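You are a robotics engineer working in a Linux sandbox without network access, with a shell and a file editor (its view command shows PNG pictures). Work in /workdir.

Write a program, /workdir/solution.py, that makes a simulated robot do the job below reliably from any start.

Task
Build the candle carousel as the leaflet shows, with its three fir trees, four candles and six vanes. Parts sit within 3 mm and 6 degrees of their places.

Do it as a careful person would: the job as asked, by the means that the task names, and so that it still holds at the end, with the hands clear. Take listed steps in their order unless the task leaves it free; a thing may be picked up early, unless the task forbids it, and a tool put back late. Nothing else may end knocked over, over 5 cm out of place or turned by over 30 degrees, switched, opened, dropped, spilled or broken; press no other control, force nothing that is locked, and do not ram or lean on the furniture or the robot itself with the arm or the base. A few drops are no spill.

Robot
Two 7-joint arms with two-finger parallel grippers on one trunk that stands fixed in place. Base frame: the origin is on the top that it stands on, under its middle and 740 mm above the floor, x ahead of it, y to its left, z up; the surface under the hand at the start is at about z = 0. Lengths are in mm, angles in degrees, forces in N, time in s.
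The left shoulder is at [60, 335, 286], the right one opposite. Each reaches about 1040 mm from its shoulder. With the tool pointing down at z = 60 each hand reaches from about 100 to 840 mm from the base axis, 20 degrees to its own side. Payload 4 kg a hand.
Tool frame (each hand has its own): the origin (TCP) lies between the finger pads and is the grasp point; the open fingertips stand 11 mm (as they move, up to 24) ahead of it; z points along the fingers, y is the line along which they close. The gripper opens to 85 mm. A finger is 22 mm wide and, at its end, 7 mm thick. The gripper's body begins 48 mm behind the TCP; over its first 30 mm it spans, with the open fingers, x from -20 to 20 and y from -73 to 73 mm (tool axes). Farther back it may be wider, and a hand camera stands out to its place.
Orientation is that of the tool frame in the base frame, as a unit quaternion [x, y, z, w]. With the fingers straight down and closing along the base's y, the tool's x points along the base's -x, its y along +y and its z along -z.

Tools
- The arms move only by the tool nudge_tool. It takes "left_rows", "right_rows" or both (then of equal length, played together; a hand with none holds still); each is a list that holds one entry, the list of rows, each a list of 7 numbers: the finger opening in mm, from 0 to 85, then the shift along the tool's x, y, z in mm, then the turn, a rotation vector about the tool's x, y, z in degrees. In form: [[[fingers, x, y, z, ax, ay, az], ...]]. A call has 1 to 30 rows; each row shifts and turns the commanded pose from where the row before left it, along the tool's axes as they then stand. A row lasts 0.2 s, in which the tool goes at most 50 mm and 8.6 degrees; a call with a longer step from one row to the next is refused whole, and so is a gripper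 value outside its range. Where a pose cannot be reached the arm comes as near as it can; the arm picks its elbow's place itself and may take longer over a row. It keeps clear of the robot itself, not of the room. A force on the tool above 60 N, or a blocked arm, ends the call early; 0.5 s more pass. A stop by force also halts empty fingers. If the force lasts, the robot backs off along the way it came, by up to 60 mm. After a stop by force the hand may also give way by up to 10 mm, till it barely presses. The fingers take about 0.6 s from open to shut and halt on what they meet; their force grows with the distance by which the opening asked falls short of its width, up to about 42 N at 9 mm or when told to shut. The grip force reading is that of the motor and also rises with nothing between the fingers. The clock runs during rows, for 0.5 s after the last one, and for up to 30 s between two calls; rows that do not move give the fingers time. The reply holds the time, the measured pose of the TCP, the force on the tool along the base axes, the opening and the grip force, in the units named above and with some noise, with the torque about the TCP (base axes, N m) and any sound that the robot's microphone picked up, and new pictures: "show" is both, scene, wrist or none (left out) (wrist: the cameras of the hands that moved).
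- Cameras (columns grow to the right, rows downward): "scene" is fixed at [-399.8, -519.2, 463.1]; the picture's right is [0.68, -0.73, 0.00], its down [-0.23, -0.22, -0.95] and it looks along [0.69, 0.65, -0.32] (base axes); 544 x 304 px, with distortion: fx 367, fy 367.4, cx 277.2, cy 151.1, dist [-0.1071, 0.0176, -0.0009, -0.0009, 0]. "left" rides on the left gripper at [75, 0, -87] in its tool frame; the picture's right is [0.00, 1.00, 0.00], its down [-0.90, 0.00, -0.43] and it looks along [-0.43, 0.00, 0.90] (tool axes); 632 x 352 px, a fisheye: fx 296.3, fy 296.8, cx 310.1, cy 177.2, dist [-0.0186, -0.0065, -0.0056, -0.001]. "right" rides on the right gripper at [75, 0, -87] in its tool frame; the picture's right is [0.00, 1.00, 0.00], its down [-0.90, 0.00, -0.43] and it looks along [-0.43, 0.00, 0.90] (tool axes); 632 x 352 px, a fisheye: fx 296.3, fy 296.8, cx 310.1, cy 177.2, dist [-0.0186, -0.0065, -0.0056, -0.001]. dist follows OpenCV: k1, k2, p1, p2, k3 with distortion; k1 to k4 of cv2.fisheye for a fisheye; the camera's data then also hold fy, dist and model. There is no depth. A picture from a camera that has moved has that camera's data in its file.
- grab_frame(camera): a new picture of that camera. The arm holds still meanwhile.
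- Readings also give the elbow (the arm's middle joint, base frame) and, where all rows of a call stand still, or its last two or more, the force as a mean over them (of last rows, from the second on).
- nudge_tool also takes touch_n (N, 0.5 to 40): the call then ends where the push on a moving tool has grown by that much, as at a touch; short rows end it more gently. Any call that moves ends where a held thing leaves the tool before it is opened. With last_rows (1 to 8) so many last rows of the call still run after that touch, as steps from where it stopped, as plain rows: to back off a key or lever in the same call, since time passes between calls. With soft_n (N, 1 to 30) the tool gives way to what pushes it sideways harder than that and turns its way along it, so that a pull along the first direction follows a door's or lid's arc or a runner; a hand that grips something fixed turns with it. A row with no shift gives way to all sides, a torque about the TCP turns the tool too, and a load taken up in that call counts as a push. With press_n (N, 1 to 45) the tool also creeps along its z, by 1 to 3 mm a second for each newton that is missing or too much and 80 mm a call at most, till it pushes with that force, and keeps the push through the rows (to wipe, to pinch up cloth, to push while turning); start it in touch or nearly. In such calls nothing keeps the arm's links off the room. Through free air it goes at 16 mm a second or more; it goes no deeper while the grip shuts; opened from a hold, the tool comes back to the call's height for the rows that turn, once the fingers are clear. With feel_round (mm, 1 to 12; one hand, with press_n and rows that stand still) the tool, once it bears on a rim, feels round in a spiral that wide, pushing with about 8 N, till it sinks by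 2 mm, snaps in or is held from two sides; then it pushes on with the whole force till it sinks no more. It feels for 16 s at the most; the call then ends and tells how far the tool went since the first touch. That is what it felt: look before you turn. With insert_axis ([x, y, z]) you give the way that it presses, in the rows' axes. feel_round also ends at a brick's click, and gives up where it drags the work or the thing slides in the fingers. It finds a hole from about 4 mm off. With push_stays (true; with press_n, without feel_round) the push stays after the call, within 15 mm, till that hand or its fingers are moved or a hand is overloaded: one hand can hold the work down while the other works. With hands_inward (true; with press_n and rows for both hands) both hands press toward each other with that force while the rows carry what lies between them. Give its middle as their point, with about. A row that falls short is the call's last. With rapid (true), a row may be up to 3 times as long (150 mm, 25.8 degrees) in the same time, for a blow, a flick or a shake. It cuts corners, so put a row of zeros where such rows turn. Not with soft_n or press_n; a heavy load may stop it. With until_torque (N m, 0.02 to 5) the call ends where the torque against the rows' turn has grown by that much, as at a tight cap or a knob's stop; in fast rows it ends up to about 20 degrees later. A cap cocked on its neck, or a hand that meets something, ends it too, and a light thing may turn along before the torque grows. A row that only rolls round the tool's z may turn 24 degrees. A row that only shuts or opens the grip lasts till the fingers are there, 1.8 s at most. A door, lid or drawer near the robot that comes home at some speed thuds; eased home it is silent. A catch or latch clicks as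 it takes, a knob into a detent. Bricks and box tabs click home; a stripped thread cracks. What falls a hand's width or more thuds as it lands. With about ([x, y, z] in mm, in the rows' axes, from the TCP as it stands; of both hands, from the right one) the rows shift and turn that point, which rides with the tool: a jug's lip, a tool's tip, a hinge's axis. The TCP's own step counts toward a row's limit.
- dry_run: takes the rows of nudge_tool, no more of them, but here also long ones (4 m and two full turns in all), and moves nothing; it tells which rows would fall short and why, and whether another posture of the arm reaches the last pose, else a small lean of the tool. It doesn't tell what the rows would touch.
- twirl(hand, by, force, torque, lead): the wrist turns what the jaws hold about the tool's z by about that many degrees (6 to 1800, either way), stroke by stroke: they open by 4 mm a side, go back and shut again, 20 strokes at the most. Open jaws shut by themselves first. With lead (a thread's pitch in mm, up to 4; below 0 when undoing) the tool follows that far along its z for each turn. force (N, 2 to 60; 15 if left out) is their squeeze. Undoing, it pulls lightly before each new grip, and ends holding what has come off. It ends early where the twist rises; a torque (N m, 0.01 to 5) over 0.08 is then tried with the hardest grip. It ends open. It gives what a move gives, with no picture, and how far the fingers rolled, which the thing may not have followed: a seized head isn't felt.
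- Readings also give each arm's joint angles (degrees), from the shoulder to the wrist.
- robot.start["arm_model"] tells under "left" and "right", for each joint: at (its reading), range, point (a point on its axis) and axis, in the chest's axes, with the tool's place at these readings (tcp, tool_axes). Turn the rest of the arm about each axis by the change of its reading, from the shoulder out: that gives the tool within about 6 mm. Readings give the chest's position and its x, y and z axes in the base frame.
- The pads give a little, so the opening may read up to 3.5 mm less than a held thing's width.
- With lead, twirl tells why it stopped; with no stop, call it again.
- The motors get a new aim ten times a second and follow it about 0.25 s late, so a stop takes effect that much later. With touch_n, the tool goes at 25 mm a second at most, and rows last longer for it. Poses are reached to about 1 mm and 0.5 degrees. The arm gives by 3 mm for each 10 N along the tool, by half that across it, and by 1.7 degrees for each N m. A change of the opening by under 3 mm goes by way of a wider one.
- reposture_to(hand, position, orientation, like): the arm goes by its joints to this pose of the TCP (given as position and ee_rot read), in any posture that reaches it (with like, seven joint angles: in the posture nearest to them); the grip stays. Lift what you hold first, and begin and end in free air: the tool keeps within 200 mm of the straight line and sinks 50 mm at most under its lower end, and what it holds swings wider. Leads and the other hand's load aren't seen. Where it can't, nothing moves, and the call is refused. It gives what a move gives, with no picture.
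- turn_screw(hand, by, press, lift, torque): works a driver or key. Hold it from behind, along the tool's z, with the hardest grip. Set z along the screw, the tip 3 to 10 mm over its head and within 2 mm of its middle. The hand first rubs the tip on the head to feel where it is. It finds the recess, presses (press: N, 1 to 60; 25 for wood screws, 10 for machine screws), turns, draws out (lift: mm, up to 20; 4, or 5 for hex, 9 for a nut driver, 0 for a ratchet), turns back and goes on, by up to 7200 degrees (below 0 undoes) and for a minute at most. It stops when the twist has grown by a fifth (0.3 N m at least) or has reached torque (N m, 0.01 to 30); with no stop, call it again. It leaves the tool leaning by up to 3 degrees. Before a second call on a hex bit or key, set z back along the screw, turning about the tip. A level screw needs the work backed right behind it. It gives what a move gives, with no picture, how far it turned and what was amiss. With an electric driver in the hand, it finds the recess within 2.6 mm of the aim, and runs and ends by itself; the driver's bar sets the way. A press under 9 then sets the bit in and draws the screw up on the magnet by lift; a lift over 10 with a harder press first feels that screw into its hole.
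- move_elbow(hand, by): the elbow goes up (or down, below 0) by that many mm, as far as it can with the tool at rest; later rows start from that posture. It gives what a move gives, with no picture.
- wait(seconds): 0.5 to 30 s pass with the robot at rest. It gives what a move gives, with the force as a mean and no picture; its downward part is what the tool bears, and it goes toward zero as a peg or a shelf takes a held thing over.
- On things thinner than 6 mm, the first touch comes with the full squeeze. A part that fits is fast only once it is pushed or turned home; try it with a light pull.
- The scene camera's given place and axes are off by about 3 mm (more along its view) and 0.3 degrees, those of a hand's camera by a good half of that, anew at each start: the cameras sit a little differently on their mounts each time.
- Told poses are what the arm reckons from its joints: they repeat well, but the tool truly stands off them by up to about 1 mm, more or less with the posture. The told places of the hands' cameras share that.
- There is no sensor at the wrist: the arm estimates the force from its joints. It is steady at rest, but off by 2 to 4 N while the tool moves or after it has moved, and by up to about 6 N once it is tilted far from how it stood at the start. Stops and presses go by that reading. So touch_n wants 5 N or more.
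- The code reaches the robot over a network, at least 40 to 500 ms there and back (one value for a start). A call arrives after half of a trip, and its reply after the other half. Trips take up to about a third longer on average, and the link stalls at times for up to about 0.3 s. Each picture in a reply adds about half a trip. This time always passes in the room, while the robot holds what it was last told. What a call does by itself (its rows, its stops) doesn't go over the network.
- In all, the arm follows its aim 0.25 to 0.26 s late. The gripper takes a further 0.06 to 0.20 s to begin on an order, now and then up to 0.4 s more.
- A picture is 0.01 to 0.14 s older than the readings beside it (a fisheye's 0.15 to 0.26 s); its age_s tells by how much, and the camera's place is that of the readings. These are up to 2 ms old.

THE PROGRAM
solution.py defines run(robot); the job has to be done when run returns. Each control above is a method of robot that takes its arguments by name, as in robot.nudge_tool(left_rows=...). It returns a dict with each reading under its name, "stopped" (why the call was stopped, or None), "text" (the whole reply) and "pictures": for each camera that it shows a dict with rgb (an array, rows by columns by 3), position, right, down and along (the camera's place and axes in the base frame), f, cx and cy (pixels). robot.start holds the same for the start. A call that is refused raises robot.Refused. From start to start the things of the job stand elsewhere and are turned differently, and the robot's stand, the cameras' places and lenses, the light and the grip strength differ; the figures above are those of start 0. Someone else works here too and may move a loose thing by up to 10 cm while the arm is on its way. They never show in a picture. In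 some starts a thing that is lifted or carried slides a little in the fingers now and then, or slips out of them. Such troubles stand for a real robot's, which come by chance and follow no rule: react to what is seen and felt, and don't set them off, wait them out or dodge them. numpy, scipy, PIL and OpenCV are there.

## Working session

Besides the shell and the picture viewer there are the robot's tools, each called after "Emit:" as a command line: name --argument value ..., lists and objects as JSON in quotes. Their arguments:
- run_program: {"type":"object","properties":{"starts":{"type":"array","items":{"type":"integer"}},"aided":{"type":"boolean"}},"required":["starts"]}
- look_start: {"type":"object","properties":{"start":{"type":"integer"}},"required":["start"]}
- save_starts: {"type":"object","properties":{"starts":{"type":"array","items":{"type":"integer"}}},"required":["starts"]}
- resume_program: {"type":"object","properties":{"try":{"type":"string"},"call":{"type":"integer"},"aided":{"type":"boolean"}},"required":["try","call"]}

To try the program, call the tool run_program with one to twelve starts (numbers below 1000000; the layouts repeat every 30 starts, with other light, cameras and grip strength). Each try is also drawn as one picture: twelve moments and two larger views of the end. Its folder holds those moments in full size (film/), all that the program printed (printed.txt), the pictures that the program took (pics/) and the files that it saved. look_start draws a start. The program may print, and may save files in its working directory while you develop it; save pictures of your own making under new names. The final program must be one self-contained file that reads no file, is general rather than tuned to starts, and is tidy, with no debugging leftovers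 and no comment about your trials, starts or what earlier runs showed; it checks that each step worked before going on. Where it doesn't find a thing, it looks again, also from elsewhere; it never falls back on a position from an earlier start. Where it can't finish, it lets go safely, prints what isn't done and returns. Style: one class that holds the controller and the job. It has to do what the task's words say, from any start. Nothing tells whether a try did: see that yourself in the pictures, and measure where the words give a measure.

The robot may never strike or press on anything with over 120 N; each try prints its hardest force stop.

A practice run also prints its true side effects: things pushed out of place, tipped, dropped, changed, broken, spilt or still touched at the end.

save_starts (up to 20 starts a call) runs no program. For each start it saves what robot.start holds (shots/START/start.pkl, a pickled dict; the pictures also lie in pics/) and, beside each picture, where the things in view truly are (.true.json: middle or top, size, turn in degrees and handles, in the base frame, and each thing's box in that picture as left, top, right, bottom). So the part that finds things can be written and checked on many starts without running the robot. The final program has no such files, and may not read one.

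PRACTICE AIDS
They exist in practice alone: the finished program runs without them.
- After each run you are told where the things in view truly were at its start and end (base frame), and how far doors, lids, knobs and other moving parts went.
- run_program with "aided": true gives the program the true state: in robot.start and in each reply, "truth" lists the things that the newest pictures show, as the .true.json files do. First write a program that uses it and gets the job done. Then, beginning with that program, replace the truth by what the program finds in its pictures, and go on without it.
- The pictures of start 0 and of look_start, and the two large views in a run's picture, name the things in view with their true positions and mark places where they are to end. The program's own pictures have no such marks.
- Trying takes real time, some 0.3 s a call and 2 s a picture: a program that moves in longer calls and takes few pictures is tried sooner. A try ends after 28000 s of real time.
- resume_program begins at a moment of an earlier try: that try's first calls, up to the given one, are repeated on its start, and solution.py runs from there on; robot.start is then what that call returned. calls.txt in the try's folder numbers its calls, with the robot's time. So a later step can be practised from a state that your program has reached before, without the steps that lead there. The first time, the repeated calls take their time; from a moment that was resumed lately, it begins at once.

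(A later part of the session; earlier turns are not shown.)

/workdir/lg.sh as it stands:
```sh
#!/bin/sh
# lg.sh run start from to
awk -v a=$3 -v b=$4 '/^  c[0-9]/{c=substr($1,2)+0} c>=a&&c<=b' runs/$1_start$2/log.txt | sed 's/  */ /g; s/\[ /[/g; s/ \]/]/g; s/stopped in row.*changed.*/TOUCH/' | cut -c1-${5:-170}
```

Emit:
run_program --starts '[33,34,36,41,42,43,44,45]' --aided true

```text
start 33: the program ran to its end; ended at 1253 s after 618 calls; force stops 0; side effects: none; picture: runs/012_start33/film.png
truly, at the start (base frame, mm): carousel base middle [385.0, 211.0, 112.0], turned -90.0 degrees; carousel turntable middle [443.0, -14.0, 17.0], turned -18.0 degrees; wooden fir tree middle [335.0, -124.0, 35.0], turned 89.0 degrees; wooden fir tree middle [708.0, -49.0, 35.0], turned -21.0 degrees; wooden fir tree middle [493.0, -172.0, 35.0], turned -53.0 degrees; brass candle socket middle [629.0, -65.0, 15.0], turned 23.0 degrees; small red candle middle [216.0, 8.0, 47.0], turned -98.0 degrees; brass candle socket middle [287.0, -15.0, 15.0], turned -159.0 degrees; small red candle middle [209.0, -42.0, 47.0], turned -98.0 degrees; brass candle socket middle [399.0, -186.0, 15.0], turned -85.0 degrees; small red candle middle [202.0, -91.0, 47.0], turned -98.0 degrees; brass candle socket middle [215.0, 162.0, 15.0], turned -50.0 degrees; small red candle middle [195.0, -141.0, 47.0], turned -98.0 degrees; turned column middle [645.0, 559.0, 55.0], turned 88.0 degrees; fan hub middle [504.0, 410.0, 21.0], turned -90.0 degrees; fan vane middle [317.0, 650.0, 11.0], turned 89.0 degrees
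truly, at the end (base frame, mm): carousel base middle [385.0, 211.0, 112.0], turned -90.0 degrees; carousel turntable middle [386.0, 210.0, 49.0], turned 32.0 degrees; wooden fir tree middle [387.0, 167.0, 71.0], turned 152.0 degrees; wooden fir tree middle [348.0, 230.0, 71.0], turned -79.0 degrees; wooden fir tree middle [422.0, 233.0, 71.0], turned 129.0 degrees; brass candle socket middle [451.0, 146.0, 31.0], turned 52.0 degrees; small red candle middle [451.0, 276.0, 63.0], turned -98.0 degrees; brass candle socket middle [451.0, 276.0, 31.0], turned -100.0 degrees; small red candle middle [452.0, 145.0, 63.0], turned -38.0 degrees; brass candle socket middle [320.0, 275.0, 31.0], turned 65.0 degrees; small red candle middle [321.0, 144.0, 63.0], turned -38.0 degrees; brass candle socket middle [321.0, 145.0, 31.0], turned -19.0 degrees; small red candle middle [320.0, 275.0, 63.0], turned 22.0 degrees; turned column middle [385.0, 210.0, 121.0], turned 82.0 degrees; fan hub middle [385.0, 210.0, 197.0], turned -92.0 degrees; fan vane middle [316.0, 174.0, 198.0], turned -152.0 degrees
solution.py:1520: UserWarning: Gimbal lock detected. Setting third angle to zero since it is not possible to uniquely determine all angles.
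  self.seek()
solution.py:1334: UserWarning: Gimbal lock detected. Setting third angle to zero since it is not possible to uniquely determine all angles.
  if self.locate(thing, [self.look(hand)]):

start 34: the program ran to its end; ended at 1324 s after 617 calls; force stops 0; side effects: none; picture: runs/012_start34/film.png
truly, at the start (base frame, mm): carousel base middle [379.0, 45.0, 112.0], turned -90.0 degrees; carousel turntable middle [404.0, -207.0, 17.0], turned 8.0 degrees; wooden fir tree middle [593.0, -201.0, 35.0], turned 123.0 degrees; wooden fir tree middle [546.0, -303.0, 35.0], turned -91.0 degrees; wooden fir tree middle [446.0, -399.0, 35.0], turned -128.0 degrees; brass candle socket middle [201.0, 55.0, 15.0], turned 166.0 degrees; small red candle middle [250.0, -120.0, 47.0], turned -91.0 degrees; brass candle socket middle [137.0, -42.0, 15.0], turned 17.0 degrees; small red candle middle [249.0, -170.0, 47.0], turned -91.0 degrees; brass candle socket middle [236.0, -344.0, 15.0], turned -93.0 degrees; small red candle middle [249.0, -220.0, 47.0], turned -91.0 degrees; brass candle socket middle [414.0, -319.0, 15.0], turned -140.0 degrees; small red candle middle [248.0, -270.0, 47.0], turned -91.0 degrees; turned column middle [506.0, 493.0, 55.0], turned 62.0 degrees; fan hub middle [587.0, 381.0, 21.0], turned -91.0 degrees; fan vane middle [347.0, 430.0, 29.0], turned 79.0 degrees
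truly, at the end (base frame, mm): carousel base middle [379.0, 45.0, 112.0], turned -90.0 degrees; carousel turntable middle [379.0, 45.0, 49.0], turned 114.0 degrees; wooden fir tree middle [354.0, 10.0, 71.0], turned -158.0 degrees; wooden fir tree middle [362.0, 84.0, 71.0], turned -74.0 degrees; small red candle middle [444.0, -19.0, 63.0], turned -121.0 degrees; brass candle socket middle [444.0, -19.0, 31.0], turned -52.0 degrees; small red candle middle [314.0, -19.0, 63.0], turned -91.0 degrees; brass candle socket middle [314.0, -19.0, 31.0], turned 50.0 degrees; small red candle middle [445.0, 110.0, 63.0], turned -1.0 degrees; brass candle socket middle [315.0, 110.0, 31.0], turned -18.0 degrees; small red candle middle [315.0, 110.0, 63.0], turned -61.0 degrees; turned column middle [379.0, 45.0, 121.0], turned -23.0 degrees; fan hub middle [379.0, 45.0, 197.0], turned 179.0 degrees; fan vane middle [418.0, 112.0, 198.0], turned 59.0 degrees; fan vane middle [339.0, -22.0, 198.0], turned -121.0 degrees; fan vane middle [416.0, -23.0, 198.0], turned -61.0 degrees

start 36: the program ran to its end; ended at 1138 s after 542 calls; force stops 0; side effects: none; picture: runs/012_start36/film.png
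truly, at the start (base frame, mm): carousel base middle [384.0, 243.0, 112.0], turned -86.0 degrees; carousel turntable middle [455.0, 27.0, 17.0], turned -87.0 degrees; wooden fir tree middle [194.0, -85.0, 35.0], turned -66.0 degrees; wooden fir tree middle [569.0, -29.0, 35.0], turned -154.0 degrees; wooden fir tree middle [459.0, -201.0, 35.0], turned 71.0 degrees; brass candle socket middle [151.0, 65.0, 15.0], turned 134.0 degrees; small red candle middle [283.0, 55.0, 47.0], turned -94.0 degrees; brass candle socket middle [516.0, -111.0, 15.0], turned 136.0 degrees; small red candle middle [279.0, 5.0, 47.0], turned -94.0 degrees; brass candle socket middle [387.0, -80.0, 15.0], turned -153.0 degrees; small red candle middle [275.0, -45.0, 47.0], turned -94.0 degrees; brass candle socket middle [91.0, -2.0, 15.0], turned 6.0 degrees; small red candle middle [271.0, -95.0, 47.0], turned -94.0 degrees; turned column middle [344.0, 641.0, 55.0], turned -12.0 degrees; fan hub middle [500.0, 571.0, 21.0], turned 72.0 degrees; fan vane middle [185.0, 700.0, 11.0], turned 56.0 degrees
truly, at the end (base frame, mm): carousel base middle [384.0, 243.0, 112.0], turned -86.0 degrees; carousel turntable middle [384.0, 243.0, 49.0], turned -58.0 degrees; wooden fir tree middle [406.0, 207.0, 71.0], turned -123.0 degrees; wooden fir tree middle [341.0, 241.0, 71.0], turned 164.0 degrees; brass candle socket middle [445.0, 312.0, 31.0], turned -171.0 degrees; small red candle middle [322.0, 175.0, 63.0], turned -61.0 degrees; brass candle socket middle [322.0, 174.0, 31.0], turned 41.0 degrees; brass candle socket middle [452.0, 183.0, 31.0], turned -148.0 degrees; small red candle middle [445.0, 312.0, 63.0], turned -90.0 degrees; brass candle socket middle [315.0, 304.0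, 31.0], turned 166.0 degrees; small red candle middle [314.0, 304.0, 63.0], turned 0.0 degrees; turned column middle [383.0, 243.0, 121.0], turned -112.0 degrees; fan hub middle [383.0, 243.0, 197.0], turned -1.0 degrees; fan vane middle [461.0, 241.0, 198.0], turned -1.0 degrees; fan vane middle [421.0, 175.0, 198.0], turned -61.0 degrees; fan vane middle [306.0, 244.0, 198.0], turned 179.0 degrees

start 41: the program ran to its end; ended at 1553 s after 640 calls; force stops 0; side effects: none; picture: runs/012_start41/film.png
truly, at the start (base frame, mm): carousel base middle [394.0, 83.0, 112.0], turned -85.0 degrees; carousel turntable middle [445.0, -154.0, 17.0], turned -99.0 degrees; wooden fir tree middle [603.0, -162.0, 35.0], turned 82.0 degrees; wooden fir tree middle [531.0, -309.0, 35.0], turned 101.0 degrees; wooden fir tree middle [474.0, -318.0, 35.0], turned 24.0 degrees; brass candle socket middle [237.0, -148.0, 15.0], turned -97.0 degrees; small red candle middle [311.0, -91.0, 47.0], turned -86.0 degrees; brass candle socket middle [398.0, -330.0, 15.0], turned -107.0 degrees; small red candle middle [314.0, -141.0, 47.0], turned -86.0 degrees; brass candle socket middle [675.0, -171.0, 15.0], turned 178.0 degrees; small red candle middle [318.0, -191.0, 47.0], turned -86.0 degrees; brass candle socket middle [165.0, -218.0, 15.0], turned 7.0 degrees; small red candle middle [321.0, -241.0, 47.0], turned -86.0 degrees; turned column middle [305.0, 518.0, 55.0], turned -30.0 degrees; fan hub middle [486.0, 304.0, 21.0], turned -96.0 degrees; fan vane middle [520.0, 431.0, 11.0], turned 2.0 degrees
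truly, at the end (base frame, mm): carousel base middle [394.0, 83.0, 112.0], turned -85.0 degrees; carousel turntable middle [395.0, 84.0, 49.0], turned -24.0 degrees; wooden fir tree middle [390.0, 127.0, 71.0], turned 77.0 degrees; wooden fir tree middle [360.0, 58.0, 71.0], turned -152.0 degrees; brass candle socket middle [454.0, 154.0, 31.0], turned -61.0 degrees; small red candle middle [335.0, 14.0, 63.0], turned -111.0 degrees; brass candle socket middle [335.0, 13.0, 31.0], turned 51.0 degrees; brass candle socket middle [465.0, 24.0, 31.0], turned -122.0 degrees; small red candle middle [323.0, 142.0, 63.0], turned -21.0 degrees; brass candle socket middle [323.0, 142.0, 31.0], turned 132.0 degrees; turned column middle [395.0, 83.0, 121.0], turned -152.0 degrees; fan hub middle [394.0, 83.0, 197.0], turned -143.0 degrees; fan vane middle [404.0, 6.0, 198.0], turned -83.0 degrees; fan vane middle [385.0, 160.0, 198.0], turned 97.0 degrees; fan vane middle [466.0, 53.0, 198.0], turned -23.0 degrees; fan vane middle [332.0, 36.0, 198.0], turned -143.0 degrees

start 42: the program ran to its end; ended at 679 s after 366 calls; force stops 0; side effects: none; picture: runs/012_start42/film.png
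truly, at the start (base frame, mm): carousel base middle [398.0, -50.0, 112.0], turned -97.0 degrees; carousel turntable middle [469.0, -280.0, 17.0], turned -90.0 degrees; wooden fir tree middle [606.0, -309.0, 35.0], turned -17.0 degrees; wooden fir tree middle [243.0, -350.0, 35.0], turned -166.0 degrees; wooden fir tree middle [589.0, -424.0, 35.0], turned -127.0 degrees; brass candle socket middle [129.0, -168.0, 15.0], turned 76.0 degrees; small red candle middle [355.0, -226.0, 47.0], turned -95.0 degrees; brass candle socket middle [430.0, -511.0, 15.0], turned 139.0 degrees; small red candle middle [351.0, -276.0, 47.0], turned -95.0 degrees; brass candle socket middle [476.0, -443.0, 15.0], turned 7.0 degrees; small red candle middle [346.0, -326.0, 47.0], turned -95.0 degrees; brass candle socket middle [489.0, -391.0, 15.0], turned -61.0 degrees; small red candle middle [341.0, -376.0, 47.0], turned -95.0 degrees; turned column middle [705.0, 247.0, 55.0], turned -130.0 degrees; fan hub middle [495.0, 161.0, 21.0], turned -91.0 degrees; fan vane middle [151.0, 242.0, 11.0], turned -13.0 degrees
truly, at the end (base frame, mm): carousel base middle [398.0, -50.0, 112.0], turned -97.0 degrees; carousel turntable middle [397.0, -50.0, 49.0], turned -38.0 degrees; wooden fir tree middle [431.0, -76.0, 71.0], turned 7.0 degrees; wooden fir tree middle [403.0, -6.0, 71.0], turned -54.0 degrees; wooden fir tree middle [357.0, -66.0, 71.0], turned -14.0 degrees; brass candle socket middle [471.0, 7.0, 31.0], turned 135.0 degrees; small red candle middle [454.0, -122.0, 63.0], turned -103.0 degrees; brass candle socket middle [325.0, -106.0, 31.0], turned -109.0 degrees; small red candle middle [471.0, 7.0, 63.0], turned -102.0 degrees; brass candle socket middle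 [454.0, -122.0, 31.0], turned -120.0 degrees; small red candle middle [340.0, 24.0, 63.0], turned -13.0 degrees; brass candle socket middle [340.0, 23.0, 31.0], turned 26.0 degrees; small red candle middle [326.0, -105.0, 63.0], turned -72.0 degrees; turned column middle [722.0, 329.0, 15.0], turned 168.0 degrees; fan hub middle [495.0, 161.0, 21.0], turned -91.0 degrees; fan vane middle [151.0, 242.0, 11.0], turned -13.0 degrees
solution.py:1520: UserWarning: Gimbal lock detected. Setting third angle to zero since it is not possible to uniquely determine all angles.
  self.seek()
solution.py:1322: UserWarning: Gimbal lock detected. Setting third angle to zero since it is not possible to uniquely determine all angles.
  choice = self.choose_pick(step, thing)

start 43: the program ran to its end; ended at 1255 s after 605 calls; force stops 0; side effects: none; picture: runs/012_start43/film.png
truly, at the start (base frame, mm): carousel base middle [363.0, 43.0, 112.0], turned -87.0 degrees; carousel turntable middle [464.0, -162.0, 17.0], turned -92.0 degrees; wooden fir tree middle [354.0, -243.0, 35.0], turned 164.0 degrees; wooden fir tree middle [409.0, -324.0, 35.0], turned -124.0 degrees; wooden fir tree middle [604.0, -227.0, 35.0], turned -113.0 degrees; brass candle socket middle [276.0, -405.0, 15.0], turned 140.0 degrees; small red candle middle [286.0, -119.0, 47.0], turned -88.0 degrees; brass candle socket middle [485.0, -374.0, 15.0], turned -95.0 degrees; small red candle middle [288.0, -169.0, 47.0], turned -88.0 degrees; brass candle socket middle [364.0, -160.0, 15.0], turned 178.0 degrees; small red candle middle [290.0, -219.0, 47.0], turned -88.0 degrees; brass candle socket middle [208.0, -100.0, 15.0], turned 158.0 degrees; small red candle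 middle [292.0, -269.0, 47.0], turned -88.0 degrees; turned column middle [472.0, 391.0, 55.0], turned 81.0 degrees; fan hub middle [498.0, 288.0, 21.0], turned -88.0 degrees; fan vane middle [184.0, 71.0, 11.0], turned -90.0 degrees
truly, at the end (base frame, mm): carousel base middle [363.0, 43.0, 112.0], turned -87.0 degrees; carousel turntable middle [362.0, 43.0, 49.0], turned 4.0 degrees; wooden fir tree middle [339.0, 79.0, 71.0], turned 28.0 degrees; wooden fir tree middle [344.0, 4.0, 71.0], turned -110.0 degrees; brass candle socket middle [294.0, 105.0, 31.0], turned -127.0 degrees; small red candle middle [432.0, -18.0, 63.0], turned -115.0 degrees; brass candle socket middle [431.0, -18.0, 31.0], turned 121.0 degrees; small red candle middle [300.0, -24.0, 63.0], turned -85.0 degrees; brass candle socket middle [425.0, 112.0, 31.0], turned 159.0 degrees; small red candle middle [293.0, 105.0, 63.0], turned -25.0 degrees; brass candle socket middle [301.0, -24.0, 31.0], turned -167.0 degrees; small red candle middle [425.0, 112.0, 63.0], turned -55.0 degrees; turned column middle [362.0, 44.0, 121.0], turned -8.0 degrees; fan hub middle [362.0, 43.0, 197.0], turned -89.0 degrees; fan vane middle [430.0, 6.0, 198.0], turned -29.0 degrees; fan vane middle [360.0, 121.0, 198.0], turned 91.0 degrees

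start 44: the program ran to its end; ended at 1448 s after 664 calls; force stops 0; side effects: none; picture: runs/012_start44/film.png
truly, at the start (base frame, mm): carousel base middle [404.0, 36.0, 112.0], turned 3.0 degrees; carousel turntable middle [469.0, -180.0, 17.0], turned -90.0 degrees; wooden fir tree middle [287.0, -382.0, 35.0], turned -162.0 degrees; wooden fir tree middle [584.0, -254.0, 35.0], turned 12.0 degrees; wooden fir tree middle [319.0, -139.0, 35.0], turned -97.0 degrees; brass candle socket middle [342.0, -274.0, 15.0], turned -34.0 degrees; small red candle middle [237.0, -101.0, 47.0], turned -94.0 degrees; brass candle socket middle [251.0, 31.0, 15.0], turned -161.0 degrees; small red candle middle [233.0, -151.0, 47.0], turned -94.0 degrees; brass candle socket middle [373.0, -422.0, 15.0], turned 5.0 degrees; small red candle middle [230.0, -201.0, 47.0], turned -94.0 degrees; brass candle socket middle [420.0, -302.0, 15.0], turned 51.0 degrees; small red candle middle [226.0, -251.0, 47.0], turned -94.0 degrees; turned column middle [386.0, 199.0, 55.0], turned -163.0 degrees; fan hub middle [659.0, 327.0, 21.0], turned -83.0 degrees; fan vane middle [274.0, 405.0, 29.0], turned 87.0 degrees
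truly, at the end (base frame, mm): carousel base middle [404.0, 36.0, 112.0], turned 3.0 degrees; carousel turntable middle [405.0, 36.0, 49.0], turned 1.0 degrees; wooden fir tree middle [382.0, 73.0, 71.0], turned -100.0 degrees; wooden fir tree middle [384.0, -2.0, 71.0], turned -47.0 degrees; wooden fir tree middle [448.0, 37.0, 71.0], turned -154.0 degrees; brass candle socket middle [473.0, -26.0, 31.0], turned -149.0 degrees; small red candle middle [473.0, -26.0, 63.0], turned -91.0 degrees; brass candle socket middle [342.0, -32.0, 31.0], turned -126.0 degrees; small red candle middle [343.0, -32.0, 63.0], turned -91.0 degrees; brass candle socket middle [337.0, 98.0, 31.0], turned 79.0 degrees; brass candle socket middle [467.0, 104.0, 31.0], turned 147.0 degrees; small red candle middle [338.0, 98.0, 63.0], turned -42.0 degrees; turned column middle [405.0, 35.0, 121.0], turned -171.0 degrees; fan hub middle [404.0, 36.0, 197.0], turned -177.0 degrees; fan vane middle [482.0, 40.0, 198.0], turned 3.0 degrees; fan vane middle [369.0, -33.0, 198.0], turned -117.0 degrees
solution.py:1520: UserWarning: Gimbal lock detected. Setting third angle to zero since it is not possible to uniquely determine all angles.
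  self.seek()
solution.py:1334: UserWarning: Gimbal lock detected. Setting third angle to zero since it is not possible to uniquely determine all angles.
  if self.locate(thing, [self.look(hand)]):

start 45: the program ran to its end; ended at 1379 s after 599 calls; force stops 0; side effects: none; picture: runs/012_start45/film.png
truly, at the start (base frame, mm): carousel base middle [373.0, 46.0, 112.0], turned -96.0 degrees; carousel turntable middle [444.0, -188.0, 17.0], turned -92.0 degrees; wooden fir tree middle [494.0, -402.0, 35.0], turned -91.0 degrees; wooden fir tree middle [325.0, -275.0, 35.0], turned -41.0 degrees; wooden fir tree middle [317.0, -375.0, 35.0], turned 175.0 degrees; brass candle socket middle [408.0, -309.0, 15.0], turned 41.0 degrees; small red candle middle [259.0, -126.0, 47.0], turned -90.0 degrees; brass candle socket middle [329.0, -149.0, 15.0], turned 141.0 degrees; small red candle middle [258.0, -176.0, 47.0], turned -90.0 degrees; brass candle socket middle [424.0, -394.0, 15.0], turned 160.0 degrees; small red candle middle [258.0, -226.0, 47.0], turned -90.0 degrees; brass candle socket middle [142.0, -15.0, 15.0], turned -66.0 degrees; small red candle middle [257.0, -276.0, 47.0], turned -90.0 degrees; turned column middle [314.0, 233.0, 55.0], turned 148.0 degrees; fan hub middle [544.0, 331.0, 21.0], turned 172.0 degrees; fan vane middle [167.0, 479.0, 11.0], turned 161.0 degrees
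truly, at the end (base frame, mm): carousel base middle [373.0, 46.0, 112.0], turned -96.0 degrees; carousel turntable middle [373.0, 45.0, 49.0], turned -70.0 degrees; wooden fir tree middle [388.0, 4.0, 71.0], turned -137.0 degrees; wooden fir tree middle [331.0, 53.0, 71.0], turned -43.0 degrees; brass candle socket middle [432.0, -26.0, 31.0], turned 104.0 degrees; small red candle middle [432.0, -26.0, 63.0], turned 173.0 degrees; brass candle socket middle [315.0, 117.0, 31.0], turned -145.0 degrees; small red candle middle [315.0, 118.0, 63.0], turned 24.0 degrees; turned column middle [373.0, 46.0, 121.0], turned 150.0 degrees; fan hub middle [373.0, 45.0, 197.0], turned 84.0 degrees; fan vane middle [436.0, 0.0, 198.0], turned -36.0 degrees; fan vane middle [365.0, -32.0, 198.0], turned -96.0 degrees; fan vane middle [311.0, 91.0, 198.0], turned 144.0 degrees; fan vane middle [303.0, 14.0, 198.0], turned -156.0 degrees; fan vane middle [444.0, 77.0, 198.0], turned 24.0 degrees; fan vane middle [382.0, 122.0, 198.0], turned 84.0 degrees
```

```bash
cd /workdir; python3 st.py 012; grep -c drift runs/012*/log.txt
```

```text
== 012_start33
  25 !! Setback: the left hand did not get hold of the turntable
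  38 SEEK got 0.82 [374.3  13.9  -2.8] [-17.7  -0.   -0. ]  cpu 9
  109 locate tree 0.39 [-0.6  3.4  0. ] [-0. -0.  0.]
  c125 295s r gl  [337.  229.4 103.2] err [-1.7 -0.4  0.5] F [0.5 0.  0.3] gap 25.6  !!arm 11
  c126 298s r gl {'touch_n': 7} [337.  229.4  87.2] err [-0.2 -0.7 -0.2] F [ 1.3  1.7 -1.6] gap 25.6  !!arm 13
  c127 299s r gl {'touch_n': 9} [337.  229.4  81.4] err [ 0.1 -0.   4.7] F [-1.4  0.2  5.1] gap 25.6  !!arm 11
  c128 301s r gl  [337.1 229.4  86.1] err [ 0.  -0.1  0.1] F [-0.1  2.5 -0.8] gap 35.6  !!arm 10
  c129 303s r gl  [337.1 229.4 116.1] err [ 0.  -0.3 -4.7] F [ 0.9  1.3 -0.6] gap 35.6  !!arm 10
  135 locate socket 0.31 [1.9 0.6 0.9] [-0. -0.  0.]
  148 locate socket 0.31 [-0.3 -0.1  0.4] [ 0. -0. -0.]
  274 locate socket 0.43 [-0.1 -0.2  0.3] [-0. -0. -0.]
  288 !! Setback: the column left the left hand
  297 SEEK got 0.86 [652.7 568.7  14.6] [54.8 90.   0. ]  cpu 3
  c301 623s l gl  [684.4 613.6 108.6] err [-0.1  0.1 -0.5] F [ 0.6 -0.8 -0.6] gap 40.8  !!arm 8
  c303 625s l gl  [684.7 613.4 107.7] err [-0.8  0.3 -0.2] F [ 1.4 -0.3 -0.3] gap 40.8  !!arm 9
  c304 629s l gl {'touch_n': 9} [684.7 613.4  27.7] err [-0.7 -0.2 -0.9] F [-0.9 -0.2 -0.6] gap 40.8  !!arm 9
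  c305 630s l gl  [684.7 613.4  27.7] err [-0.6  0.  -0.5] F [-0.8 -0.1  0. ] gap 19.2  !!arm 9
  c306 632s l gl  [684.7 613.4 107.7] err [0.4 0.  0.1] F [ 0.5 -0.5 -1.5] gap 19.2  !!arm 8
  352 !! Setback: the right hand did not get to its goal:
  617 !! inspected: least 0.53 candle, highest 2.1 socket vanes [183.2 182.5 181.9 181.7 182.8 182.4]
  618 !! The carousel is built.
  END 1253 s sim, 1399 s real, 618 calls | in 20 meet 11 setd 0 ref 0 turntable@56:2.8/6 tree@83:0.3/12 vane@602:0.3/9
== 012_start34
  36 locate turntable 0.81 [ 0.1 -0.4  0.3] [-0.  -0.  -6.5]
  c402 829s l gl  [339.3 395.  178.9] err [2.8 0.9 0.8] F [2.4 1.1 0.2] gap 22.0  !!arm -46
  c403 830s l gl  [339.3 395.  128.9] err [0.4 2.8 3. ] F [ 0.7  1.7 -0.4] gap 22.0  !!arm -48
  c404 832s l gl  [339.7 397.8 131.9] err [-0.1  0.7 -0.6] F [ 0.  -0.3 -1.7] gap 26.0  !!arm -48
  c406 834s l gl  [339.6 395.8 128.8] err [-0.1 -0.5 -0.7] F [ 2.1  1.9 -0.6] gap 26.0  !!arm -47
  c407 836s l gl {'touch_n': 9} [339.6 395.8  58.8] err [ 1.4  5.1 25.8] F [ 0.  -0.9 -1. ] gap 26.0 stopped in row the arm was blocked (upper arm  !!arm -46
!! Setback: the left hand did not get to its goal: stopped in row 12 (left hand): the arm was blocked (upper arm on something outside); the commanded pose is now the meas
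  407 !! Setback: the left hand did not get to its goal: stopped in row 12 (left hand): the arm was blocked (upper arm on something outside); the commanded pose is now the meas
  c408 838s l gl  [341.  400.9 154.6] err [ 0.1  0.  -0.9] F [ 1.8  0.2 -1.3] gap 26.0  !!arm -33
  c409 839s l gl  [417.2 453.8  99.7] err [-68.  -49.9  35.4] F [ 0.4  2.1 -0.8] gap 26.0 stopped in rowthe arm was blocked; the command !!arm -47
!! Setback: the left hand did not get to its goal: stopped in row 3 (left hand): the arm was blocked; the commanded pose is now the measured one
  409 !! Setback: the left hand did not get to its goal: stopped in row 3 (left hand): the arm was blocked; the commanded pose is now the measured one
  c410 841s l gl  [349.2 403.9 135.1] err [ 0.  -0.5  0.1] F [ 0.3  2.3 -0.6] gap 23.1  !!arm -47
  c411 842s l gl  [245.6 451.  101.1] err [ 98.2 -39.8  29.4] F [ 1.9  0.9 -1.5] gap 23.1 stopped in rowthe arm was blocked (upper arm o !!arm -47
!! Setback: the left hand did not get to its goal: stopped in row 2 (left hand): the arm was blocked (upper arm on something outside); the commanded pose is now the measu
  411 !! Setback: the left hand did not get to its goal: stopped in row 2 (left hand): the arm was blocked (upper arm on something outside); the commanded pose is now the measu
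  c412 845s l gl  [339.6 395.8 128.8] err [ 1.5 15.2 -1.7] F [ 0.   2.4 -1.3] gap 23.1 stopped in rowthe arm was blocked (upper arm o !!arm -33
!! Setback: the left hand did not get to its goal: stopped in row 2 (left hand): the arm was blocked (upper arm on something outside); the commanded pose is now the measu
  412 !! Setback: the left hand did not get to its goal: stopped in row 2 (left hand): the arm was blocked (upper arm on something outside); the commanded pose is now the measu
  505 locate hub 0.36 [-0.9  0.2 -1. ] [ -0.   -0.  -26.6]
  508 locate hub 0.26 [0.1 0.6 0.2] [ 0.   0.  18.2]
  511 locate hub 0.29 [ 0.2 -0.4 -0.2] [ 0.  -0.  25.1]
  514 locate hub 0.34 [-0.3  0.1  0.5] [  0.    0.  -26.4]
  517 locate hub 0.31 [-0.  -0.2 -0.6] [ 0.  -0.  27.5]
  520 locate hub 0.29 [-0.1  0.2  0.3] [  0.    0.  -26.4]
  523 locate hub 0.41 [-0.1 -0.1 -0.5] [ 0.  -0.  26.7]
  524 LAYDOWN
  541 SEEK got 0.85 [ 411.4 -250.6    4.5] [ 44.5  -5.1 -82. ]  cpu 17
  566 !! Setback: the right hand did not get to its goal:
  588 locate hub 0.57 [ 0.5 -0.7  1. ] [ -0.   -0.  -17.8]
  616 locate socket 0.42 [1.2 1.  0.4] [-0.  0.  0.]
  616 !! inspected: least 0.42 socket, highest 1.9 socket vanes [183.  181.7 182.5 182.5 181.5 182.2]
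  617 !! The carousel is built.
  END 1324 s sim, 1544 s real, 617 calls | in 20 meet 8 setd 0 ref 0 vane@331:-0.7/9 vane@356:-0.7/9 vane@397:-1.5/24 vane@457:-0.9/9 vane@600:-1.4/9
== 012_start36
  149 locate socket 0.00 [0. 0. 0.] [0. 0. 0.]
  149 !! Setback: the socket is not where it should be
  163 SEEK got 0.69 [179.8  21.6   0. ] [-0. -0. -0.]  cpu 5
  541 locate tree 0.35 [0.3 0.7 0.2] [ 0. -0. -0.]
  541 !! inspected: least 0.35 tree, highest 2.2 socket vanes [181.2 182.5 182.6 182.6 182.2 182.2]
  542 !! The carousel is built.
  END 1138 s sim, 1204 s real, 542 calls | in 20 meet 8 setd 0 ref 0 turntable@30:-3.2/4 vane@334:-1.0/9 vane@359:-0.6/9 vane@428:-0.2/9
== 012_start41
  290 !! Setback: the vane left the right hand
  291 !! Setback: the right hand did not get to its goal: stopped in row 1 (right hand): the held thing left the tool; the commanded pose is now the measured one
  304 SEEK got 0.78 [192.1 135.4   3.6] [173.1  -5.1 -82. ]  cpu 20
  378 !! Setback: the left hand did not get hold of the vane
  396 SEEK got 0.80 [149.6 314.9   6.2] [ 80.9  -5.1 -82. ]  cpu 15
  448 grip vane 0.89 [ 3.4 -0.   0.9] [0.1 3.6 0.1]
  530 !! Setback: the right hand did not get to its goal:
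  557 !! Setback: there is no free way for the left hand
  557 !! Setback: there is no free way for the left hand
  562 !! Setback: the left hand did not get to its goal:
  563 !! Setback: the left hand did not get to its goal:
  c568 1341s l gl {'touch_n': 9} [159.7 311.5  27. ] err [ 0.1 -0.3  1. ] F [ 2.  -1.2 -0.3] gap 22.9  !!arm 1
  c569 1343s l gl  [159.7 311.5  27. ] err [ 0.1 -0.2  1. ] F [ 1.3 -1.1 -0.5] gap 8.1  !!arm 2
  570 !! Setback: the vane left the left hand
  571 !! Setback: the left hand did not get to its goal: stopped in row 1 (left hand): the held thing left the tool; the commanded pose is now the measured one
  584 SEEK got 0.76 [133.9 305.5   6.4] [ 33.2  -5.1 -82. ]  cpu 14
  588 !! Setback: the right hand did not get to its goal:
  599 !! Setback: the left hand did not get hold of the vane
  c603 1458s l gl  [246.  264.4 310. ] err [ 0.1 -0.   1.1] F [-0.2 -0.3  0.6] gap 22.9  !!arm -15
  c604 1460s l gl  [246.  264.4 310. ] err [ 0.  -0.   0.8] F [-0.3 -0.1  0.9] gap 84.9  !!arm -15
  c606 1464s l gl  [246.  264.4 360. ] err [-0.1 -0.3  0.9] F [ 1.3  1.  -0.5] gap 85.2  !!arm -2
  617 SEEK got 0.76 [125.1 315.9   6.8] [ 30.9  -5.1 -82. ]  cpu 14
  622 !! Setback: the left hand did not get to its goal:
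  640 !! Not done: 1 x vane not in place.
  END 1553 s sim, 1723 s real, 640 calls | in 19 meet 9 setd 0 ref 0 vane@366:-1.5/27 vane@457:-2.0/9
== 012_start42
  c9 27s l gl  [484.4 330.  732.3] err [ 0.  -0.9  0.1] F [ 2.  -1.5  0.8] gap 85.2  !!arm 10
  27 SEEK got 0.73 [ 349.5 -277.3    7.9] [-0.  0. -0.]  cpu 3
  58 grip tree 0.84 [ 2.2 -0.3  3.4] [ 0.2 -1.1 -0.2]
  258 !! Setback: the column left the left hand
  259 !! Setback: the right hand did not get to its goal: stopped in row 2 (left hand): the held thing left the tool; the commanded pose is now the measured one
  269 SEEK got 0.83 [709.4 275.3  14.9] [77.9 90.   0. ]  cpu 3
  269 !! nopick column [709.4 275.3  14.9] [77.9 90.   0. ]
  269 !! Setback: no hand can get at the column
  277 SEEK got 0.82 [709.5 275.4  14.9] [78. 90.  0.]  cpu 3
  277 !! nopick column [709.5 275.4  14.9] [78. 90.  0.]
  277 !! Setback: no hand can get at the column
  285 SEEK got 0.84 [709.5 275.3  14.8] [77.9 90.   0. ]  cpu 3
  285 !! nopick column [709.5 275.3  14.8] [77.9 90.   0. ]
  285 !! Setback: no hand can get at the column
  293 SEEK got 0.82 [709.5 275.2  14.8] [77.9 90.   0. ]  cpu 3
  293 !! nopick column [709.5 275.2  14.8] [77.9 90.   0. ]
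  301 SEEK got 0.83 [709.3 275.3  14.8] [77.9 90.   0. ]  cpu 3
  301 !! nopick column [709.3 275.3  14.8] [77.9 90.   0. ]
  309 SEEK got 0.81 [709.6 275.4  14.7] [77.9 90.   0. ]  cpu 3
  309 !! nopick column [709.6 275.4  14.7] [77.9 90.   0. ]
  317 SEEK got 0.82 [709.6 275.5  14.7] [77.9 90.   0. ]  cpu 3
  317 !! nopick column [709.6 275.5  14.7] [77.9 90.   0. ]
  325 SEEK got 0.82 [709.4 275.3  14.7] [77.9 90.   0. ]  cpu 3
  325 !! nopick column [709.4 275.3  14.7] [77.9 90.   0. ]
  333 SEEK got 0.81 [709.5 275.2  14.9] [77.9 90.   0. ]  cpu 3
  333 !! nopick column [709.5 275.2  14.9] [77.9 90.   0. ]
  341 SEEK got 0.85 [709.6 275.4  14.6] [77.9 90.   0. ]  cpu 2
  341 !! nopick column [709.6 275.4  14.6] [77.9 90.   0. ]
  349 SEEK got 0.82 [709.6 275.4  14.8] [78. 90.  0.]  cpu 3
  349 !! nopick column [709.6 275.4  14.8] [78. 90.  0.]
  357 SEEK got 0.79 [709.5 274.8  15.4] [77.9 90.   0. ]  cpu 3
  357 !! nopick column [709.5 274.8  15.4] [77.9 90.   0. ]
  365 SEEK got 0.82 [709.5 275.2  14.8] [78. 90.  0.]  cpu 3
  365 !! nopick column [709.5 275.2  14.8] [78. 90.  0.]
  366 !! Not done: 1 x column, 1 x hub, 6 x vane not in place.
  END 679 s sim, 758 s real, 366 calls | in 12 meet 0 setd 0 ref 0 candle@192:-2.8/3
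== 012_start43
  106 !! Setback: the right hand did not get hold of the socket
  116 SEEK got 0.72 [ 375.7 -215.8   -0.1] [ 0.  0. -0.]  cpu 5
  132 locate socket 0.42 [-0.2 -0.4  1. ] [-0. -0. -0.]
  404 grip vane 0.51 [-0.8 -0.1  6.5] [-2.2 -4.6  0.7]
  477 !! Setback: there is no free way for the left hand
  478 !! Setback: there is no free way for the left hand
  604 locate candle 0.37 [2.  0.9 0.2] [ 0. -0.  0.]
  604 locate vane 0.40 [ 3.9 -1.7  3.8] [0. 0. 0.]
  604 locate vane 0.40 [6.  0.6 1.4] [-0. -0.  0.]
  604 !! inspected: least 0.37 candle, highest 2.2 socket vanes [184.6 181.6 184.  181.6 180.6 182.7]
  605 !! The carousel is built.
  END 1255 s sim, 1489 s real, 605 calls | in 20 meet 12 setd 0 ref 0 tree@76:0.1/9 vane@341:-0.5/9 vane@440:0.0/9 vane@588:-0.9/15
== 012_start44
 found socket 0.34 [ 342.  -274.3    0. ] [ 0.  0. -0.]
  108 !! Setback: the left hand did not get hold of the socket
  123 SEEK got 0.75 [264.5  92.3  -1.1] [-0. -0.  0.]  cpu 6
  c168 376s r gl  [267.9  20.1 122.2] err [ 0.5 -0.1  0.8] F [-1.5 -0.8 -0.4] gap 29.2  !!arm -49
  c169 378s r gl  [318.9 106.1 122.2] err [1.5 0.2 1.1] F [-1.6 -2.3 -1.4] gap 29.2  !!arm -86
  c171 380s r gl  [333.6  98.8  79. ] err [-0.2 -0.7 -0.4] F [-1.8 -0.7  0. ] gap 29.2  !!arm -94
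  c172 383s r gl {'touch_n': 7} [333.6  98.8  63. ] err [-0.2 -0.2 -0.8] F [-1.3 -1.1  0.1] gap 29.2  !!arm -91
  c173 385s r gl {'touch_n': 9} [333.6  98.8  53.7] err [0.  0.2 4.6] F [-2.6 -0.5  1.7] gap 29.2 stopped in row the force on the tool changed b !!arm -89
  c174 386s r gl  [333.6  98.8  58.3] err [-0.6 -0.5 -0.1] F [-2.2 -0.7  1.3] gap 40.0  !!arm -90
  c175 387s r gl  [333.6  98.8  88.3] err [ 0.2 -0.2  0.2] F [-1.1 -1.2  0.7] gap 40.0  !!arm -96
  c177 389s r gl  [333.6  98.8 130.3] err [-0.9  0.2  0.2] F [-1.8 -1.2  0. ] gap 40.0  !!arm -82
  c179 393s r gl  [333.6  98.8 240.3] err [-0.3 -0.4  0.2] F [-1.6 -0.6 -0.6] gap 40.0  !!arm -46
  188 grip socket 0.87 [-0.4 -0.1 -3.5] [ 0.2 -0.7 -0. ]
  196 locate socket 0.41 [ 0.2 -0.3  1. ] [-0. -0. -0.]
  282 !! Setback: the column left the left hand
  283 !! Setback: the left hand did not get to its goal: stopped in row 1 (left hand): the held thing left the tool; the commanded pose is now the measured one
  292 SEEK got 0.86 [398.3 214.7  15.2] [45.2 90.   0. ]  cpu 3
  542 !! Setback: the right hand did not get hold of the vane
  557 SEEK got 0.80 [140.9 409.5   4.2] [ 68.5  -5.1 -82. ]  cpu 12
  566 grip vane 0.54 [-0.1 -3.6 -4.4] [ -2.  -36.1   0.9]
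  568 !! Setback: there is no free way for the right hand
  569 grip vane 0.36 [0.4 0.3 0. ] [-0.  -0.1 -0.5]
  579 !! Setback: the left hand did not get hold of the vane
  588 grip vane 0.68 [ 1.6 -0.1 -0.7] [ 0.1 26.4 -1. ]
  595 grip vane 0.96 [ 0.9 -0.5 -2.3] [ 0.6  7.1 -0.6]
  663 !! inspected: least 0.45 candle, highest 2.5 socket vanes [181.6 182.7 182.  182.7 183.5 182.7]
  664 !! The carousel is built.
  END 1448 s sim, 1604 s real, 664 calls | in 20 meet 12 setd 0 ref 0 tree@58:-0.5/9 candle@233:6.5/5 vane@482:0.2/9 vane@645:-2.5/33
== 012_start45
  26 !! Setback: the right hand did not get hold of the turntable
  36 SEEK got 0.85 [ 489.4 -246.3    0.6] [26.3 -0.   0. ]  cpu 9
  372 grip vane 0.88 [-0.5 -0.1 -3.6] [ 0.2  0.9 -1. ]
  422 grip vane 0.86 [-2.2 -0.   2.8] [-0.1 -1.4 -0.2]
  451 !! Setback: there is no free way for the left hand
  505 !! Setback: there is no free way for the left hand
  512 !! Setback: there is no free way for the left hand
  519 LAYDOWN
  536 SEEK got 0.80 [ 416.7 -271.5    5.1] [-11.   -5.1 -82. ]  cpu 11
  598 !! inspected: least 0.56 socket, highest 2.0 socket vanes [183.1 182.4 183.6 182.6 181.7 182.5]
  599 !! The carousel is built.
  END 1379 s sim, 1624 s real, 599 calls | in 20 meet 15 setd 0 ref 0 socket@147:-0.5/9 socket@189:0.5/9 vane@446:-0.3/24 vane@496:-0.6/9
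runs/012_start33/log.txt:30
runs/012_start34/log.txt:37
runs/012_start36/log.txt:20
runs/012_start41/log.txt:44
runs/012_start42/log.txt:10
runs/012_start43/log.txt:17
runs/012_start44/log.txt:39
runs/012_start45/log.txt:17
```

```bash
cd /workdir; grep -B1 drift runs/012_start34/log.txt | grep -v '^--' | cut -c1-130 | awk 'NR%2{printf "%s %s ", $1,$3; next}1' | head -40; echo;  grep -B1 drift runs/012_start44/log.txt | grep -v '^--' | cut -c1-130 | awk 'NR%2{printf "%s %s ", $1,$3; next}1' | head -16
```

```text
c3 r   drift 101 [-50.4 -17.3 -22.7  69.3 -31.3  67.4  20.5] [  0 -15   0  70   0  62   0]
c12 r   drift 61 [-10.8  12.  -52.8  82.5  -9.9  74.1  51.5] [ 31.4   6.7   0.   84.  -21.8  76.7  61.3]
c28 r   drift 75 [ 37.6  18.4 -44.9  92.9  51.4  74.5  84.7] [71.1 13.3  0.  93.9 38.4 65.2 94.8]
c84 r   drift 68 [ 46.2  29.2 -29.6  84.6  26.2  86.4  34.4] [65.1 26.   0.  85.6 14.7 82.1 45.5]
c85 r   drift 71 [ 50.5  47.7 -25.3  71.9  32.2  81.1  33.8] [63.2 44.9  0.  72.8 15.5 75.8 45.6]
c124 l   drift 66 [ 29.1  41.5 -22.5  86.2  18.1  55.9 -26.9] [ 42.5  39.    0.   86.9   0.2  54.  -12.6]
c142 r   drift 88 [ 33.9  27.6 -36.4 104.7  19.3  54.2  71.5] [ 60.   22.7   0.  105.7  -0.1  51.7  90. ]
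c143 r   drift 96 [ 41.1  42.5 -31.8  88.3  24.7  56.7  70.2] [60.  37.8  0.  89.2 -0.1 53.  90. ]
c165 l   drift 208 [ 16.1  47.  -62.8 103.8  48.2  60.8  52.3] [ 54.1  29.9   0.  105.    0.1  45.1  95.8]
c175 l   drift 137 [ 13.6  42.4 -67.7  99.3  42.6  68.1  56.7] [ 33.3  27.1 -30.  100.6  16.2  56.6  80.4]
c176 l   drift 96 [-47.9 -17.2 -22.   69.5 -29.4  66.4  19.5] [  0 -15   0  70   0  62   0]
c213 l   drift 103 [ 53.2  49.6 -38.4  67.9  30.   72.1  -0.6] [71.  43.9  0.  68.8  0.  67.2 19. ]
c308 l   drift 288 [ -6.8  84.4 -80.1  77.5  27.2  55.5  80.8] [ 24.1  56.4   0.   79.2 -59.8  72.7 138.3]
c319 l   drift 98 [-48.4 -17.4 -22.   69.5 -30.   66.8  20.1] [  0 -15   0  70   0  62   0]
c321 r   drift 82 [ 21.8  25.  -39.6  88.3  16.3  72.1  -3.1] [48.6 20.2  0.  89.2 -0.1 70.1 11.7]
c346 l   drift 138 [ -8.1  25.1 -67.2  98.7  24.1  72.1  -4.2] [ 39.   12.1   0.  100.1  -0.7  67.3  21.6]
c372 l   drift 246 [ -2.   49.5 -85.6  82.5  48.8  92.4 100.4] [ 37.6  23.5   0.   83.9  -0.4  73.6 142.2]
c402 l   drift 236 [-75.2  36.2 -86.8 122.2  38.6  61.6  70. ] [-16.    8.7   0.  124.2  -3.6  48.5 119.7]
c403 l   drift 225 [-68.9  38.1 -77.5 127.5  45.8  53.3  64.4] [-16.   15.    0.  129.   -4.4  37.4 120.8]
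c409 l   drift 223 [-65.8  38.9 -75.2 123.4  44.2  57.4  68. ] [-11.7  28.5   0.  114.5  13.9  40.7 119.2]
c411 l   drift 189 [-64.7  39.3 -73.7 123.3  44.8  58.7  68.4] [-24.1  22.5   0.  130.    9.2  44.4 121. ]
c412 l   drift 210 [-62.3  37.6 -69.6 122.9  42.5  57.4  71.2] [-16.1  15.1   0.  128.9  -4.4  37.4 120.6]
c422 l   drift 235 [-38.2  33.6 -98.8 105.4   9.4  41.5  34.8] [ 26.2   3.    0.  106.9 -48.9  57.7  86.4]
c423 l   drift 195 [  8.8  64.1 -52.3  88.7  26.   14.8  38.4] [ 36.6  50.7   0.   90.  -78.3  35.6 119. ]
c434 r   drift 61 [-34.8  35.2 -20.9 101.6 -34.5  64.1  71.9] [-20.5  32.8   0.  102.6 -44.   70.3  80.7]
c436 l   drift 121 [  0.3  55.4 -60.4  91.4  22.7  23.7  38.8] [ 14.4  42.6 -30.   92.6 -39.1  27.6  88.9]
c437 l   drift 69 [ 18.   40.7 -23.2  92.1 -44.7  31.  -85.8] [ 32.4  38.2   0.   92.6 -63.3  41.3 -73.9]
c471 l   drift 92 [ 13.8  29.8 -46.3  63.3  -0.7  66.4  18.5] [ 38.4  23.5   0.   64.9 -28.8  70.4  35.5]
c472 l   drift 131 [ 20.3  53.4 -36.9  92.1   5.5  17.1  26. ] [ 42.   46.6   0.   93.4 -62.2  29.1  80.2]
c485 r   drift 75 [  9.3  27.1 -34.7  87.   -4.   66.3  81.5] [ 32.   23.5   0.   87.4 -20.4  69.4  95.1]
c566 r   drift 69 [ 37.   12.6 -38.3 106.5  19.6  46.  120.2] [ 78.9  13.6   0.  111.9   8.8  41.4 149.7]
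c573 l   drift 150 [ 33.8  33.9 -52.1 124.6 113.3  39.7 -61.8] [ 71.5  22.9   0.  126.1 136.4  16.9 -94.4]
c574 l   drift 170 [ 36.4  44.7 -48.5 118.5 121.1  42.8 -62.8] [  69.4   33.7    0.   120.   149.2   20.  -105.9]
c587 r   drift 80 [  70.9   36.1   36.    68.5  -20.2   82.4 -140.1] [  52.3   33.5    0.    67.8    0.4   79.5 -155.3]
c605 r   drift 84 [ 42.3 -16.9  20.6  69.5  24.8  65.9 -16. ] [  0 -15   0  70   0  62   0]
c614 r   drift 28 [ 58.5   5.3  46.2 107.5 -31.   66.5  89.2] [ 16.7   5.2   0.  106.1 -26.8  63.7  84.3]
c617 r   drift 69 [ 34.9 -16.3  17.7  69.5  19.8  64.9 -12.6] [  0 -15   0  70   0  62   0]

c3 r   drift 110 [-54.1 -17.8 -23.8  69.2 -33.8  68.5  22.2] [  0 -15   0  70   0  62   0]
c12 r   drift 62 [-12.3  11.9 -54.6  83.   -9.6  73.4  50.9] [ 31.4   6.7   0.   84.  -21.8  76.7  61.3]
c29 r   drift 73 [ 32.   17.3 -45.4  94.   50.4  69.5  90.5] [ 66.6  12.4   0.   94.9  37.1  61.1 100.8]
c89 r   drift 68 [ 47.5  34.1 -24.4  98.5  31.5  65.8  35.4] [63.9 31.5  0.  99.1 18.6 60.7 47.5]
c90 r   drift 65 [ 49.3  44.8 -22.8  76.7  32.4  75.4  42.1] [61.8 42.4  0.  77.4 17.5 70.5 53. ]
c132 r   drift 127 [ 61.9  43.6  43.6  89.8 -32.8  60.  -36.9] [ 36.6  38.1   0.   88.6   0.4  53.2 -64.1]
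c141 r   drift 112 [ 37.5  28.9  45.6 120.  -30.5  43.1  -2.4] [  4.5  23.9   0.  118.8   0.   37.3 -34.5]
c160 r   drift 209 [ 52.4  38.6  72.6 130.4 -32.   34.5 -49.7] [   3.    21.9    0.   128.3   35.3   36.3 -122.9]
c168 r   drift 189 [113.9  42.3  61.8 110.9 -22.2  47.  -72.2] [  74.3   29.9    0.   109.3   27.    48.4 -121.2]
c169 r   drift 177 [102.9  50.1  57.1  90.7 -23.9  56.9 -72.9] [  71.4   39.6    0.    89.4   24.2   56.7 -113.3]
c179 r   drift 90 [103.   41.4  62.3  81.9 -17.1  71.3 -72. ] [ 87.2  33.8  30.   80.3   4.4  69.4 -90.5]
c180 r   drift 157 [ 68.6 -22.2  27.6  71.   45.   72.7 -28.2] [  0 -15   0  70   0  62   0]
c208 r   drift 64 [ 57.6  24.1  30.2 107.1 -16.5  51.7  43.2] [ 35.8  22.7   0.  106.   -0.9  50.1  27.6]
c209 r   drift 74 [ 53.5  35.7  29.4  87.  -20.3  61.2  43.6] [35.9 34.   0.  86.  -0.8 58.8 27.3]
c239 r   drift 81 [ 38.6 -17.8  18.7  70.8  23.2  64.8 -15.1] [  0 -15   0  70   0  62   0]
c283 l   drift 134 [ 30.7  13.3  11.1 112.5  -3.1  54.6 -18.4] [  34.6   31.6    0.    68.2   20.4   94.7 -125.6]
```

```bash
cd /workdir; grep -n -B4 -A1 "blocked" runs/010_start36/log.txt | cut -c1-220 | head -40; for s in 33:283:289 42:253:259 44:277:283; do IFS=: read a b c <<< $s; ./lg.sh 012 $a $b $c 170; echo; done
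```

```text
639-  c443 954s l gl  [402.5 625.1  99. ] err [-0.4  0.4  0.6] F [ 0.4  1.2 -3.7] gap 12.7  
640-  c444 look l
641- grip vane merit 0.85 at [ 20.9 -21.7  20.6] d [-0.1 -0.2  0.6] [-0.1 -0.5 -0.2]
642-MEET left ['[496.8   1.4 151.5] [ 54.7  44.7 179.8]', '[456.6 -55.9 193.1] [ -79.8   34.9 -150. ]'] cpu 3.6
643:  c445 968s l rep  [496.8   1.4 341.5] err [  65.1  243.1 -126.8] F [ 3.2  3.1 -4.6] gap 12.7 stopped (left as blocked (forearm on something dq 55
644:!! Setback: the left hand did not get to its goal: stopped (left hand): the arm was blocked (forearm on something outside); the commanded pose is now the measured one
645-  c446 look l
646- grip vane merit 0.77 at [ 21.1 -21.7  20.5] d [ 0.2 -0.  -0.1] [-0.   0.2 -0. ]
647-MEET left ['[496.7   1.2 151.6] [ 54.7  44.8 179.8]', '[456.5 -56.  193.1] [ -79.7   35.  -149.9]'] cpu 1.7
648:  c447 973s l rep  [525.   41.7 311.3] err [ 34.1 198.  -94. ] F [ 0.6  0.7 -1.6] gap 12.7 stopped (left as blocked (forearm on something dq 48
649:!! Setback: the left hand did not get to its goal: stopped (left hand): the arm was blocked (forearm on something outside); the commanded pose is now the measured one
650-  c448 look l
 c283 589s l gl [645.8 557.3 200.] err [-0.1 1.6 0.2] F [-0.3 -1.2 -1.] gap 50.4 
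 c284 look l
 locate column merit 0.81 [644. 559. -0.5] [0. -0. 0.] d [-1.1 0. 0.1] [0. 0. 0.]
 c285 591s l gl [644. 559. 201.5] err [0.1 -0.4 -0.4] F [0.1 -0.2 -1.1] gap 50.4 
 c286 595s l gl {'touch_n': 9} [644. 559. 121.5] err [-0.3 -0.4 -0.3] F [0.8 0.4 -0.1] gap 50.4 
 c287 596s l gl [644. 559. 121.5] err [-0.2 -0.3 0.1] F [1. 0.2 -0.4] gap 29.6 
 c288 598s l gl [644. 559. 201.5] err [-0.5 -0.3 0.8] F [0.1 0.1 0.3] gap 0.0 stopped in rowthe held thing left the tool; th 
!! Setback: the column left the left hand
SEEK column [643.6 558.2 80.3] [0.3 -0.1 -0.3]
 c289 601s l gl [522. 518.2 310.] err [-0.3 0. -0.5] F [0. -0.9 -0.3] gap 0.0 
 drift 66 [15.1 24.3 33.8 83.9 11.7 68.9 -78.2] [-7.1 22.7 0. 82.7 26. 73.1 -90.3]

 c253 506s l gl [698.8 251.2 197.2] err [-0.1 0.3 -0.2] F [-0.8 -2. 1.7] gap 50.1 
 c254 look l
 locate column merit 0.77 [704.8 246.4 -1.8] [0. -0. 0.] d [-0.6 0.1 0.2] [-0. -0. -0.]
 c255 508s l gl [699.5 249.5 199.1] err [-0.1 -0.2 0.2] F [-1.5 -1.4 0.7] gap 50.1 
 c256 512s l gl {'touch_n': 9} [699.5 249.5 119.1] err [-0.2 -0.6 1.2] F [-0.1 -1.4 0.9] gap 50.1 
 c257 513s l gl [699.5 249.5 119.1] err [-0.2 -0.6 1.] F [-0.5 -1.6 1.1] gap 31.5 
 c258 515s l gl [699.5 249.5 199.1] err [-0.1 -1. 0.1] F [-0.9 -1.1 1.5] gap 0.0 
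!! Setback: the column left the left hand
SEEK column [704.3 245.3 78.3] [-0.2 0.2 -0.]
 c259 516s r gl [484.4 -330. 732.3] err [-157.2 222.7 -558.4] F [-0.3 -0.3 -1.5] gap 24.3 stopped in rowthe held thing left the tool; th 
 drift 223 [21.1 16.3 -22.1 116.5 7.4 47.4 34.9] [0 -15 0 70 0 62 0]
!! Setback: the right hand did not get to its goal: stopped in row 2 (left hand): the held thing left the tool; the commanded pose is now the measured one
SEEK column [704.3 245.3 78.3] [-0.2 0.2 -0.]

 c277 580s l gl [385.8 199.8 201.4] err [0.1 0.2 0.1] F [-0.9 0.4 -0.8] gap 50.4 
 c278 look l
 locate column merit 0.75 [386.5 199.7 0.1] [0. -0. -0.] d [0.7 -0.1 0.8] [-0. -0. 0.]
 c279 582s l gl [386.5 199.7 202.1] err [0.6 0.5 -0.5] F [-0.9 1.1 -0.6] gap 50.4 
 c280 586s l gl {'touch_n': 9} [386.5 199.7 122.1] err [0.3 0.1 0.1] F [0.3 0.9 0.] gap 50.4 
 c281 587s l gl [386.5 199.7 122.1] err [0.1 0.1 -0.2] F [-0.2 1.8 0.2] gap 29.6 
 c282 589s l gl [386.5 199.7 202.1] err [0.2 -0.4 0.6] F [0.4 0. -1.6] gap 0.0 
!! Setback: the column left the left hand
SEEK column [386.5 199.5 80.7] [-0.1 0.1 0.1]
 c283 590s l gl [496.5 159.5 310.] err [-109.1 40.2 -107.8] F [-0.5 1.6 -0.6] gap 0.0 stopped in rowthe held thing left the tool; th 
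 drift 134 [30.7 13.3 11.1 112.5 -3.1 54.6 -18.4] [34.6 31.6 0. 68.2 20.4 94.7 -125.6]
!! Setback: the left hand did not get to its goal: stopped in row 1 (left hand): the held thing left the tool; the commanded pose is now the measured one
SEEK column [386.5 199.5 80.7] [-0.1 0.1 0.1]
```

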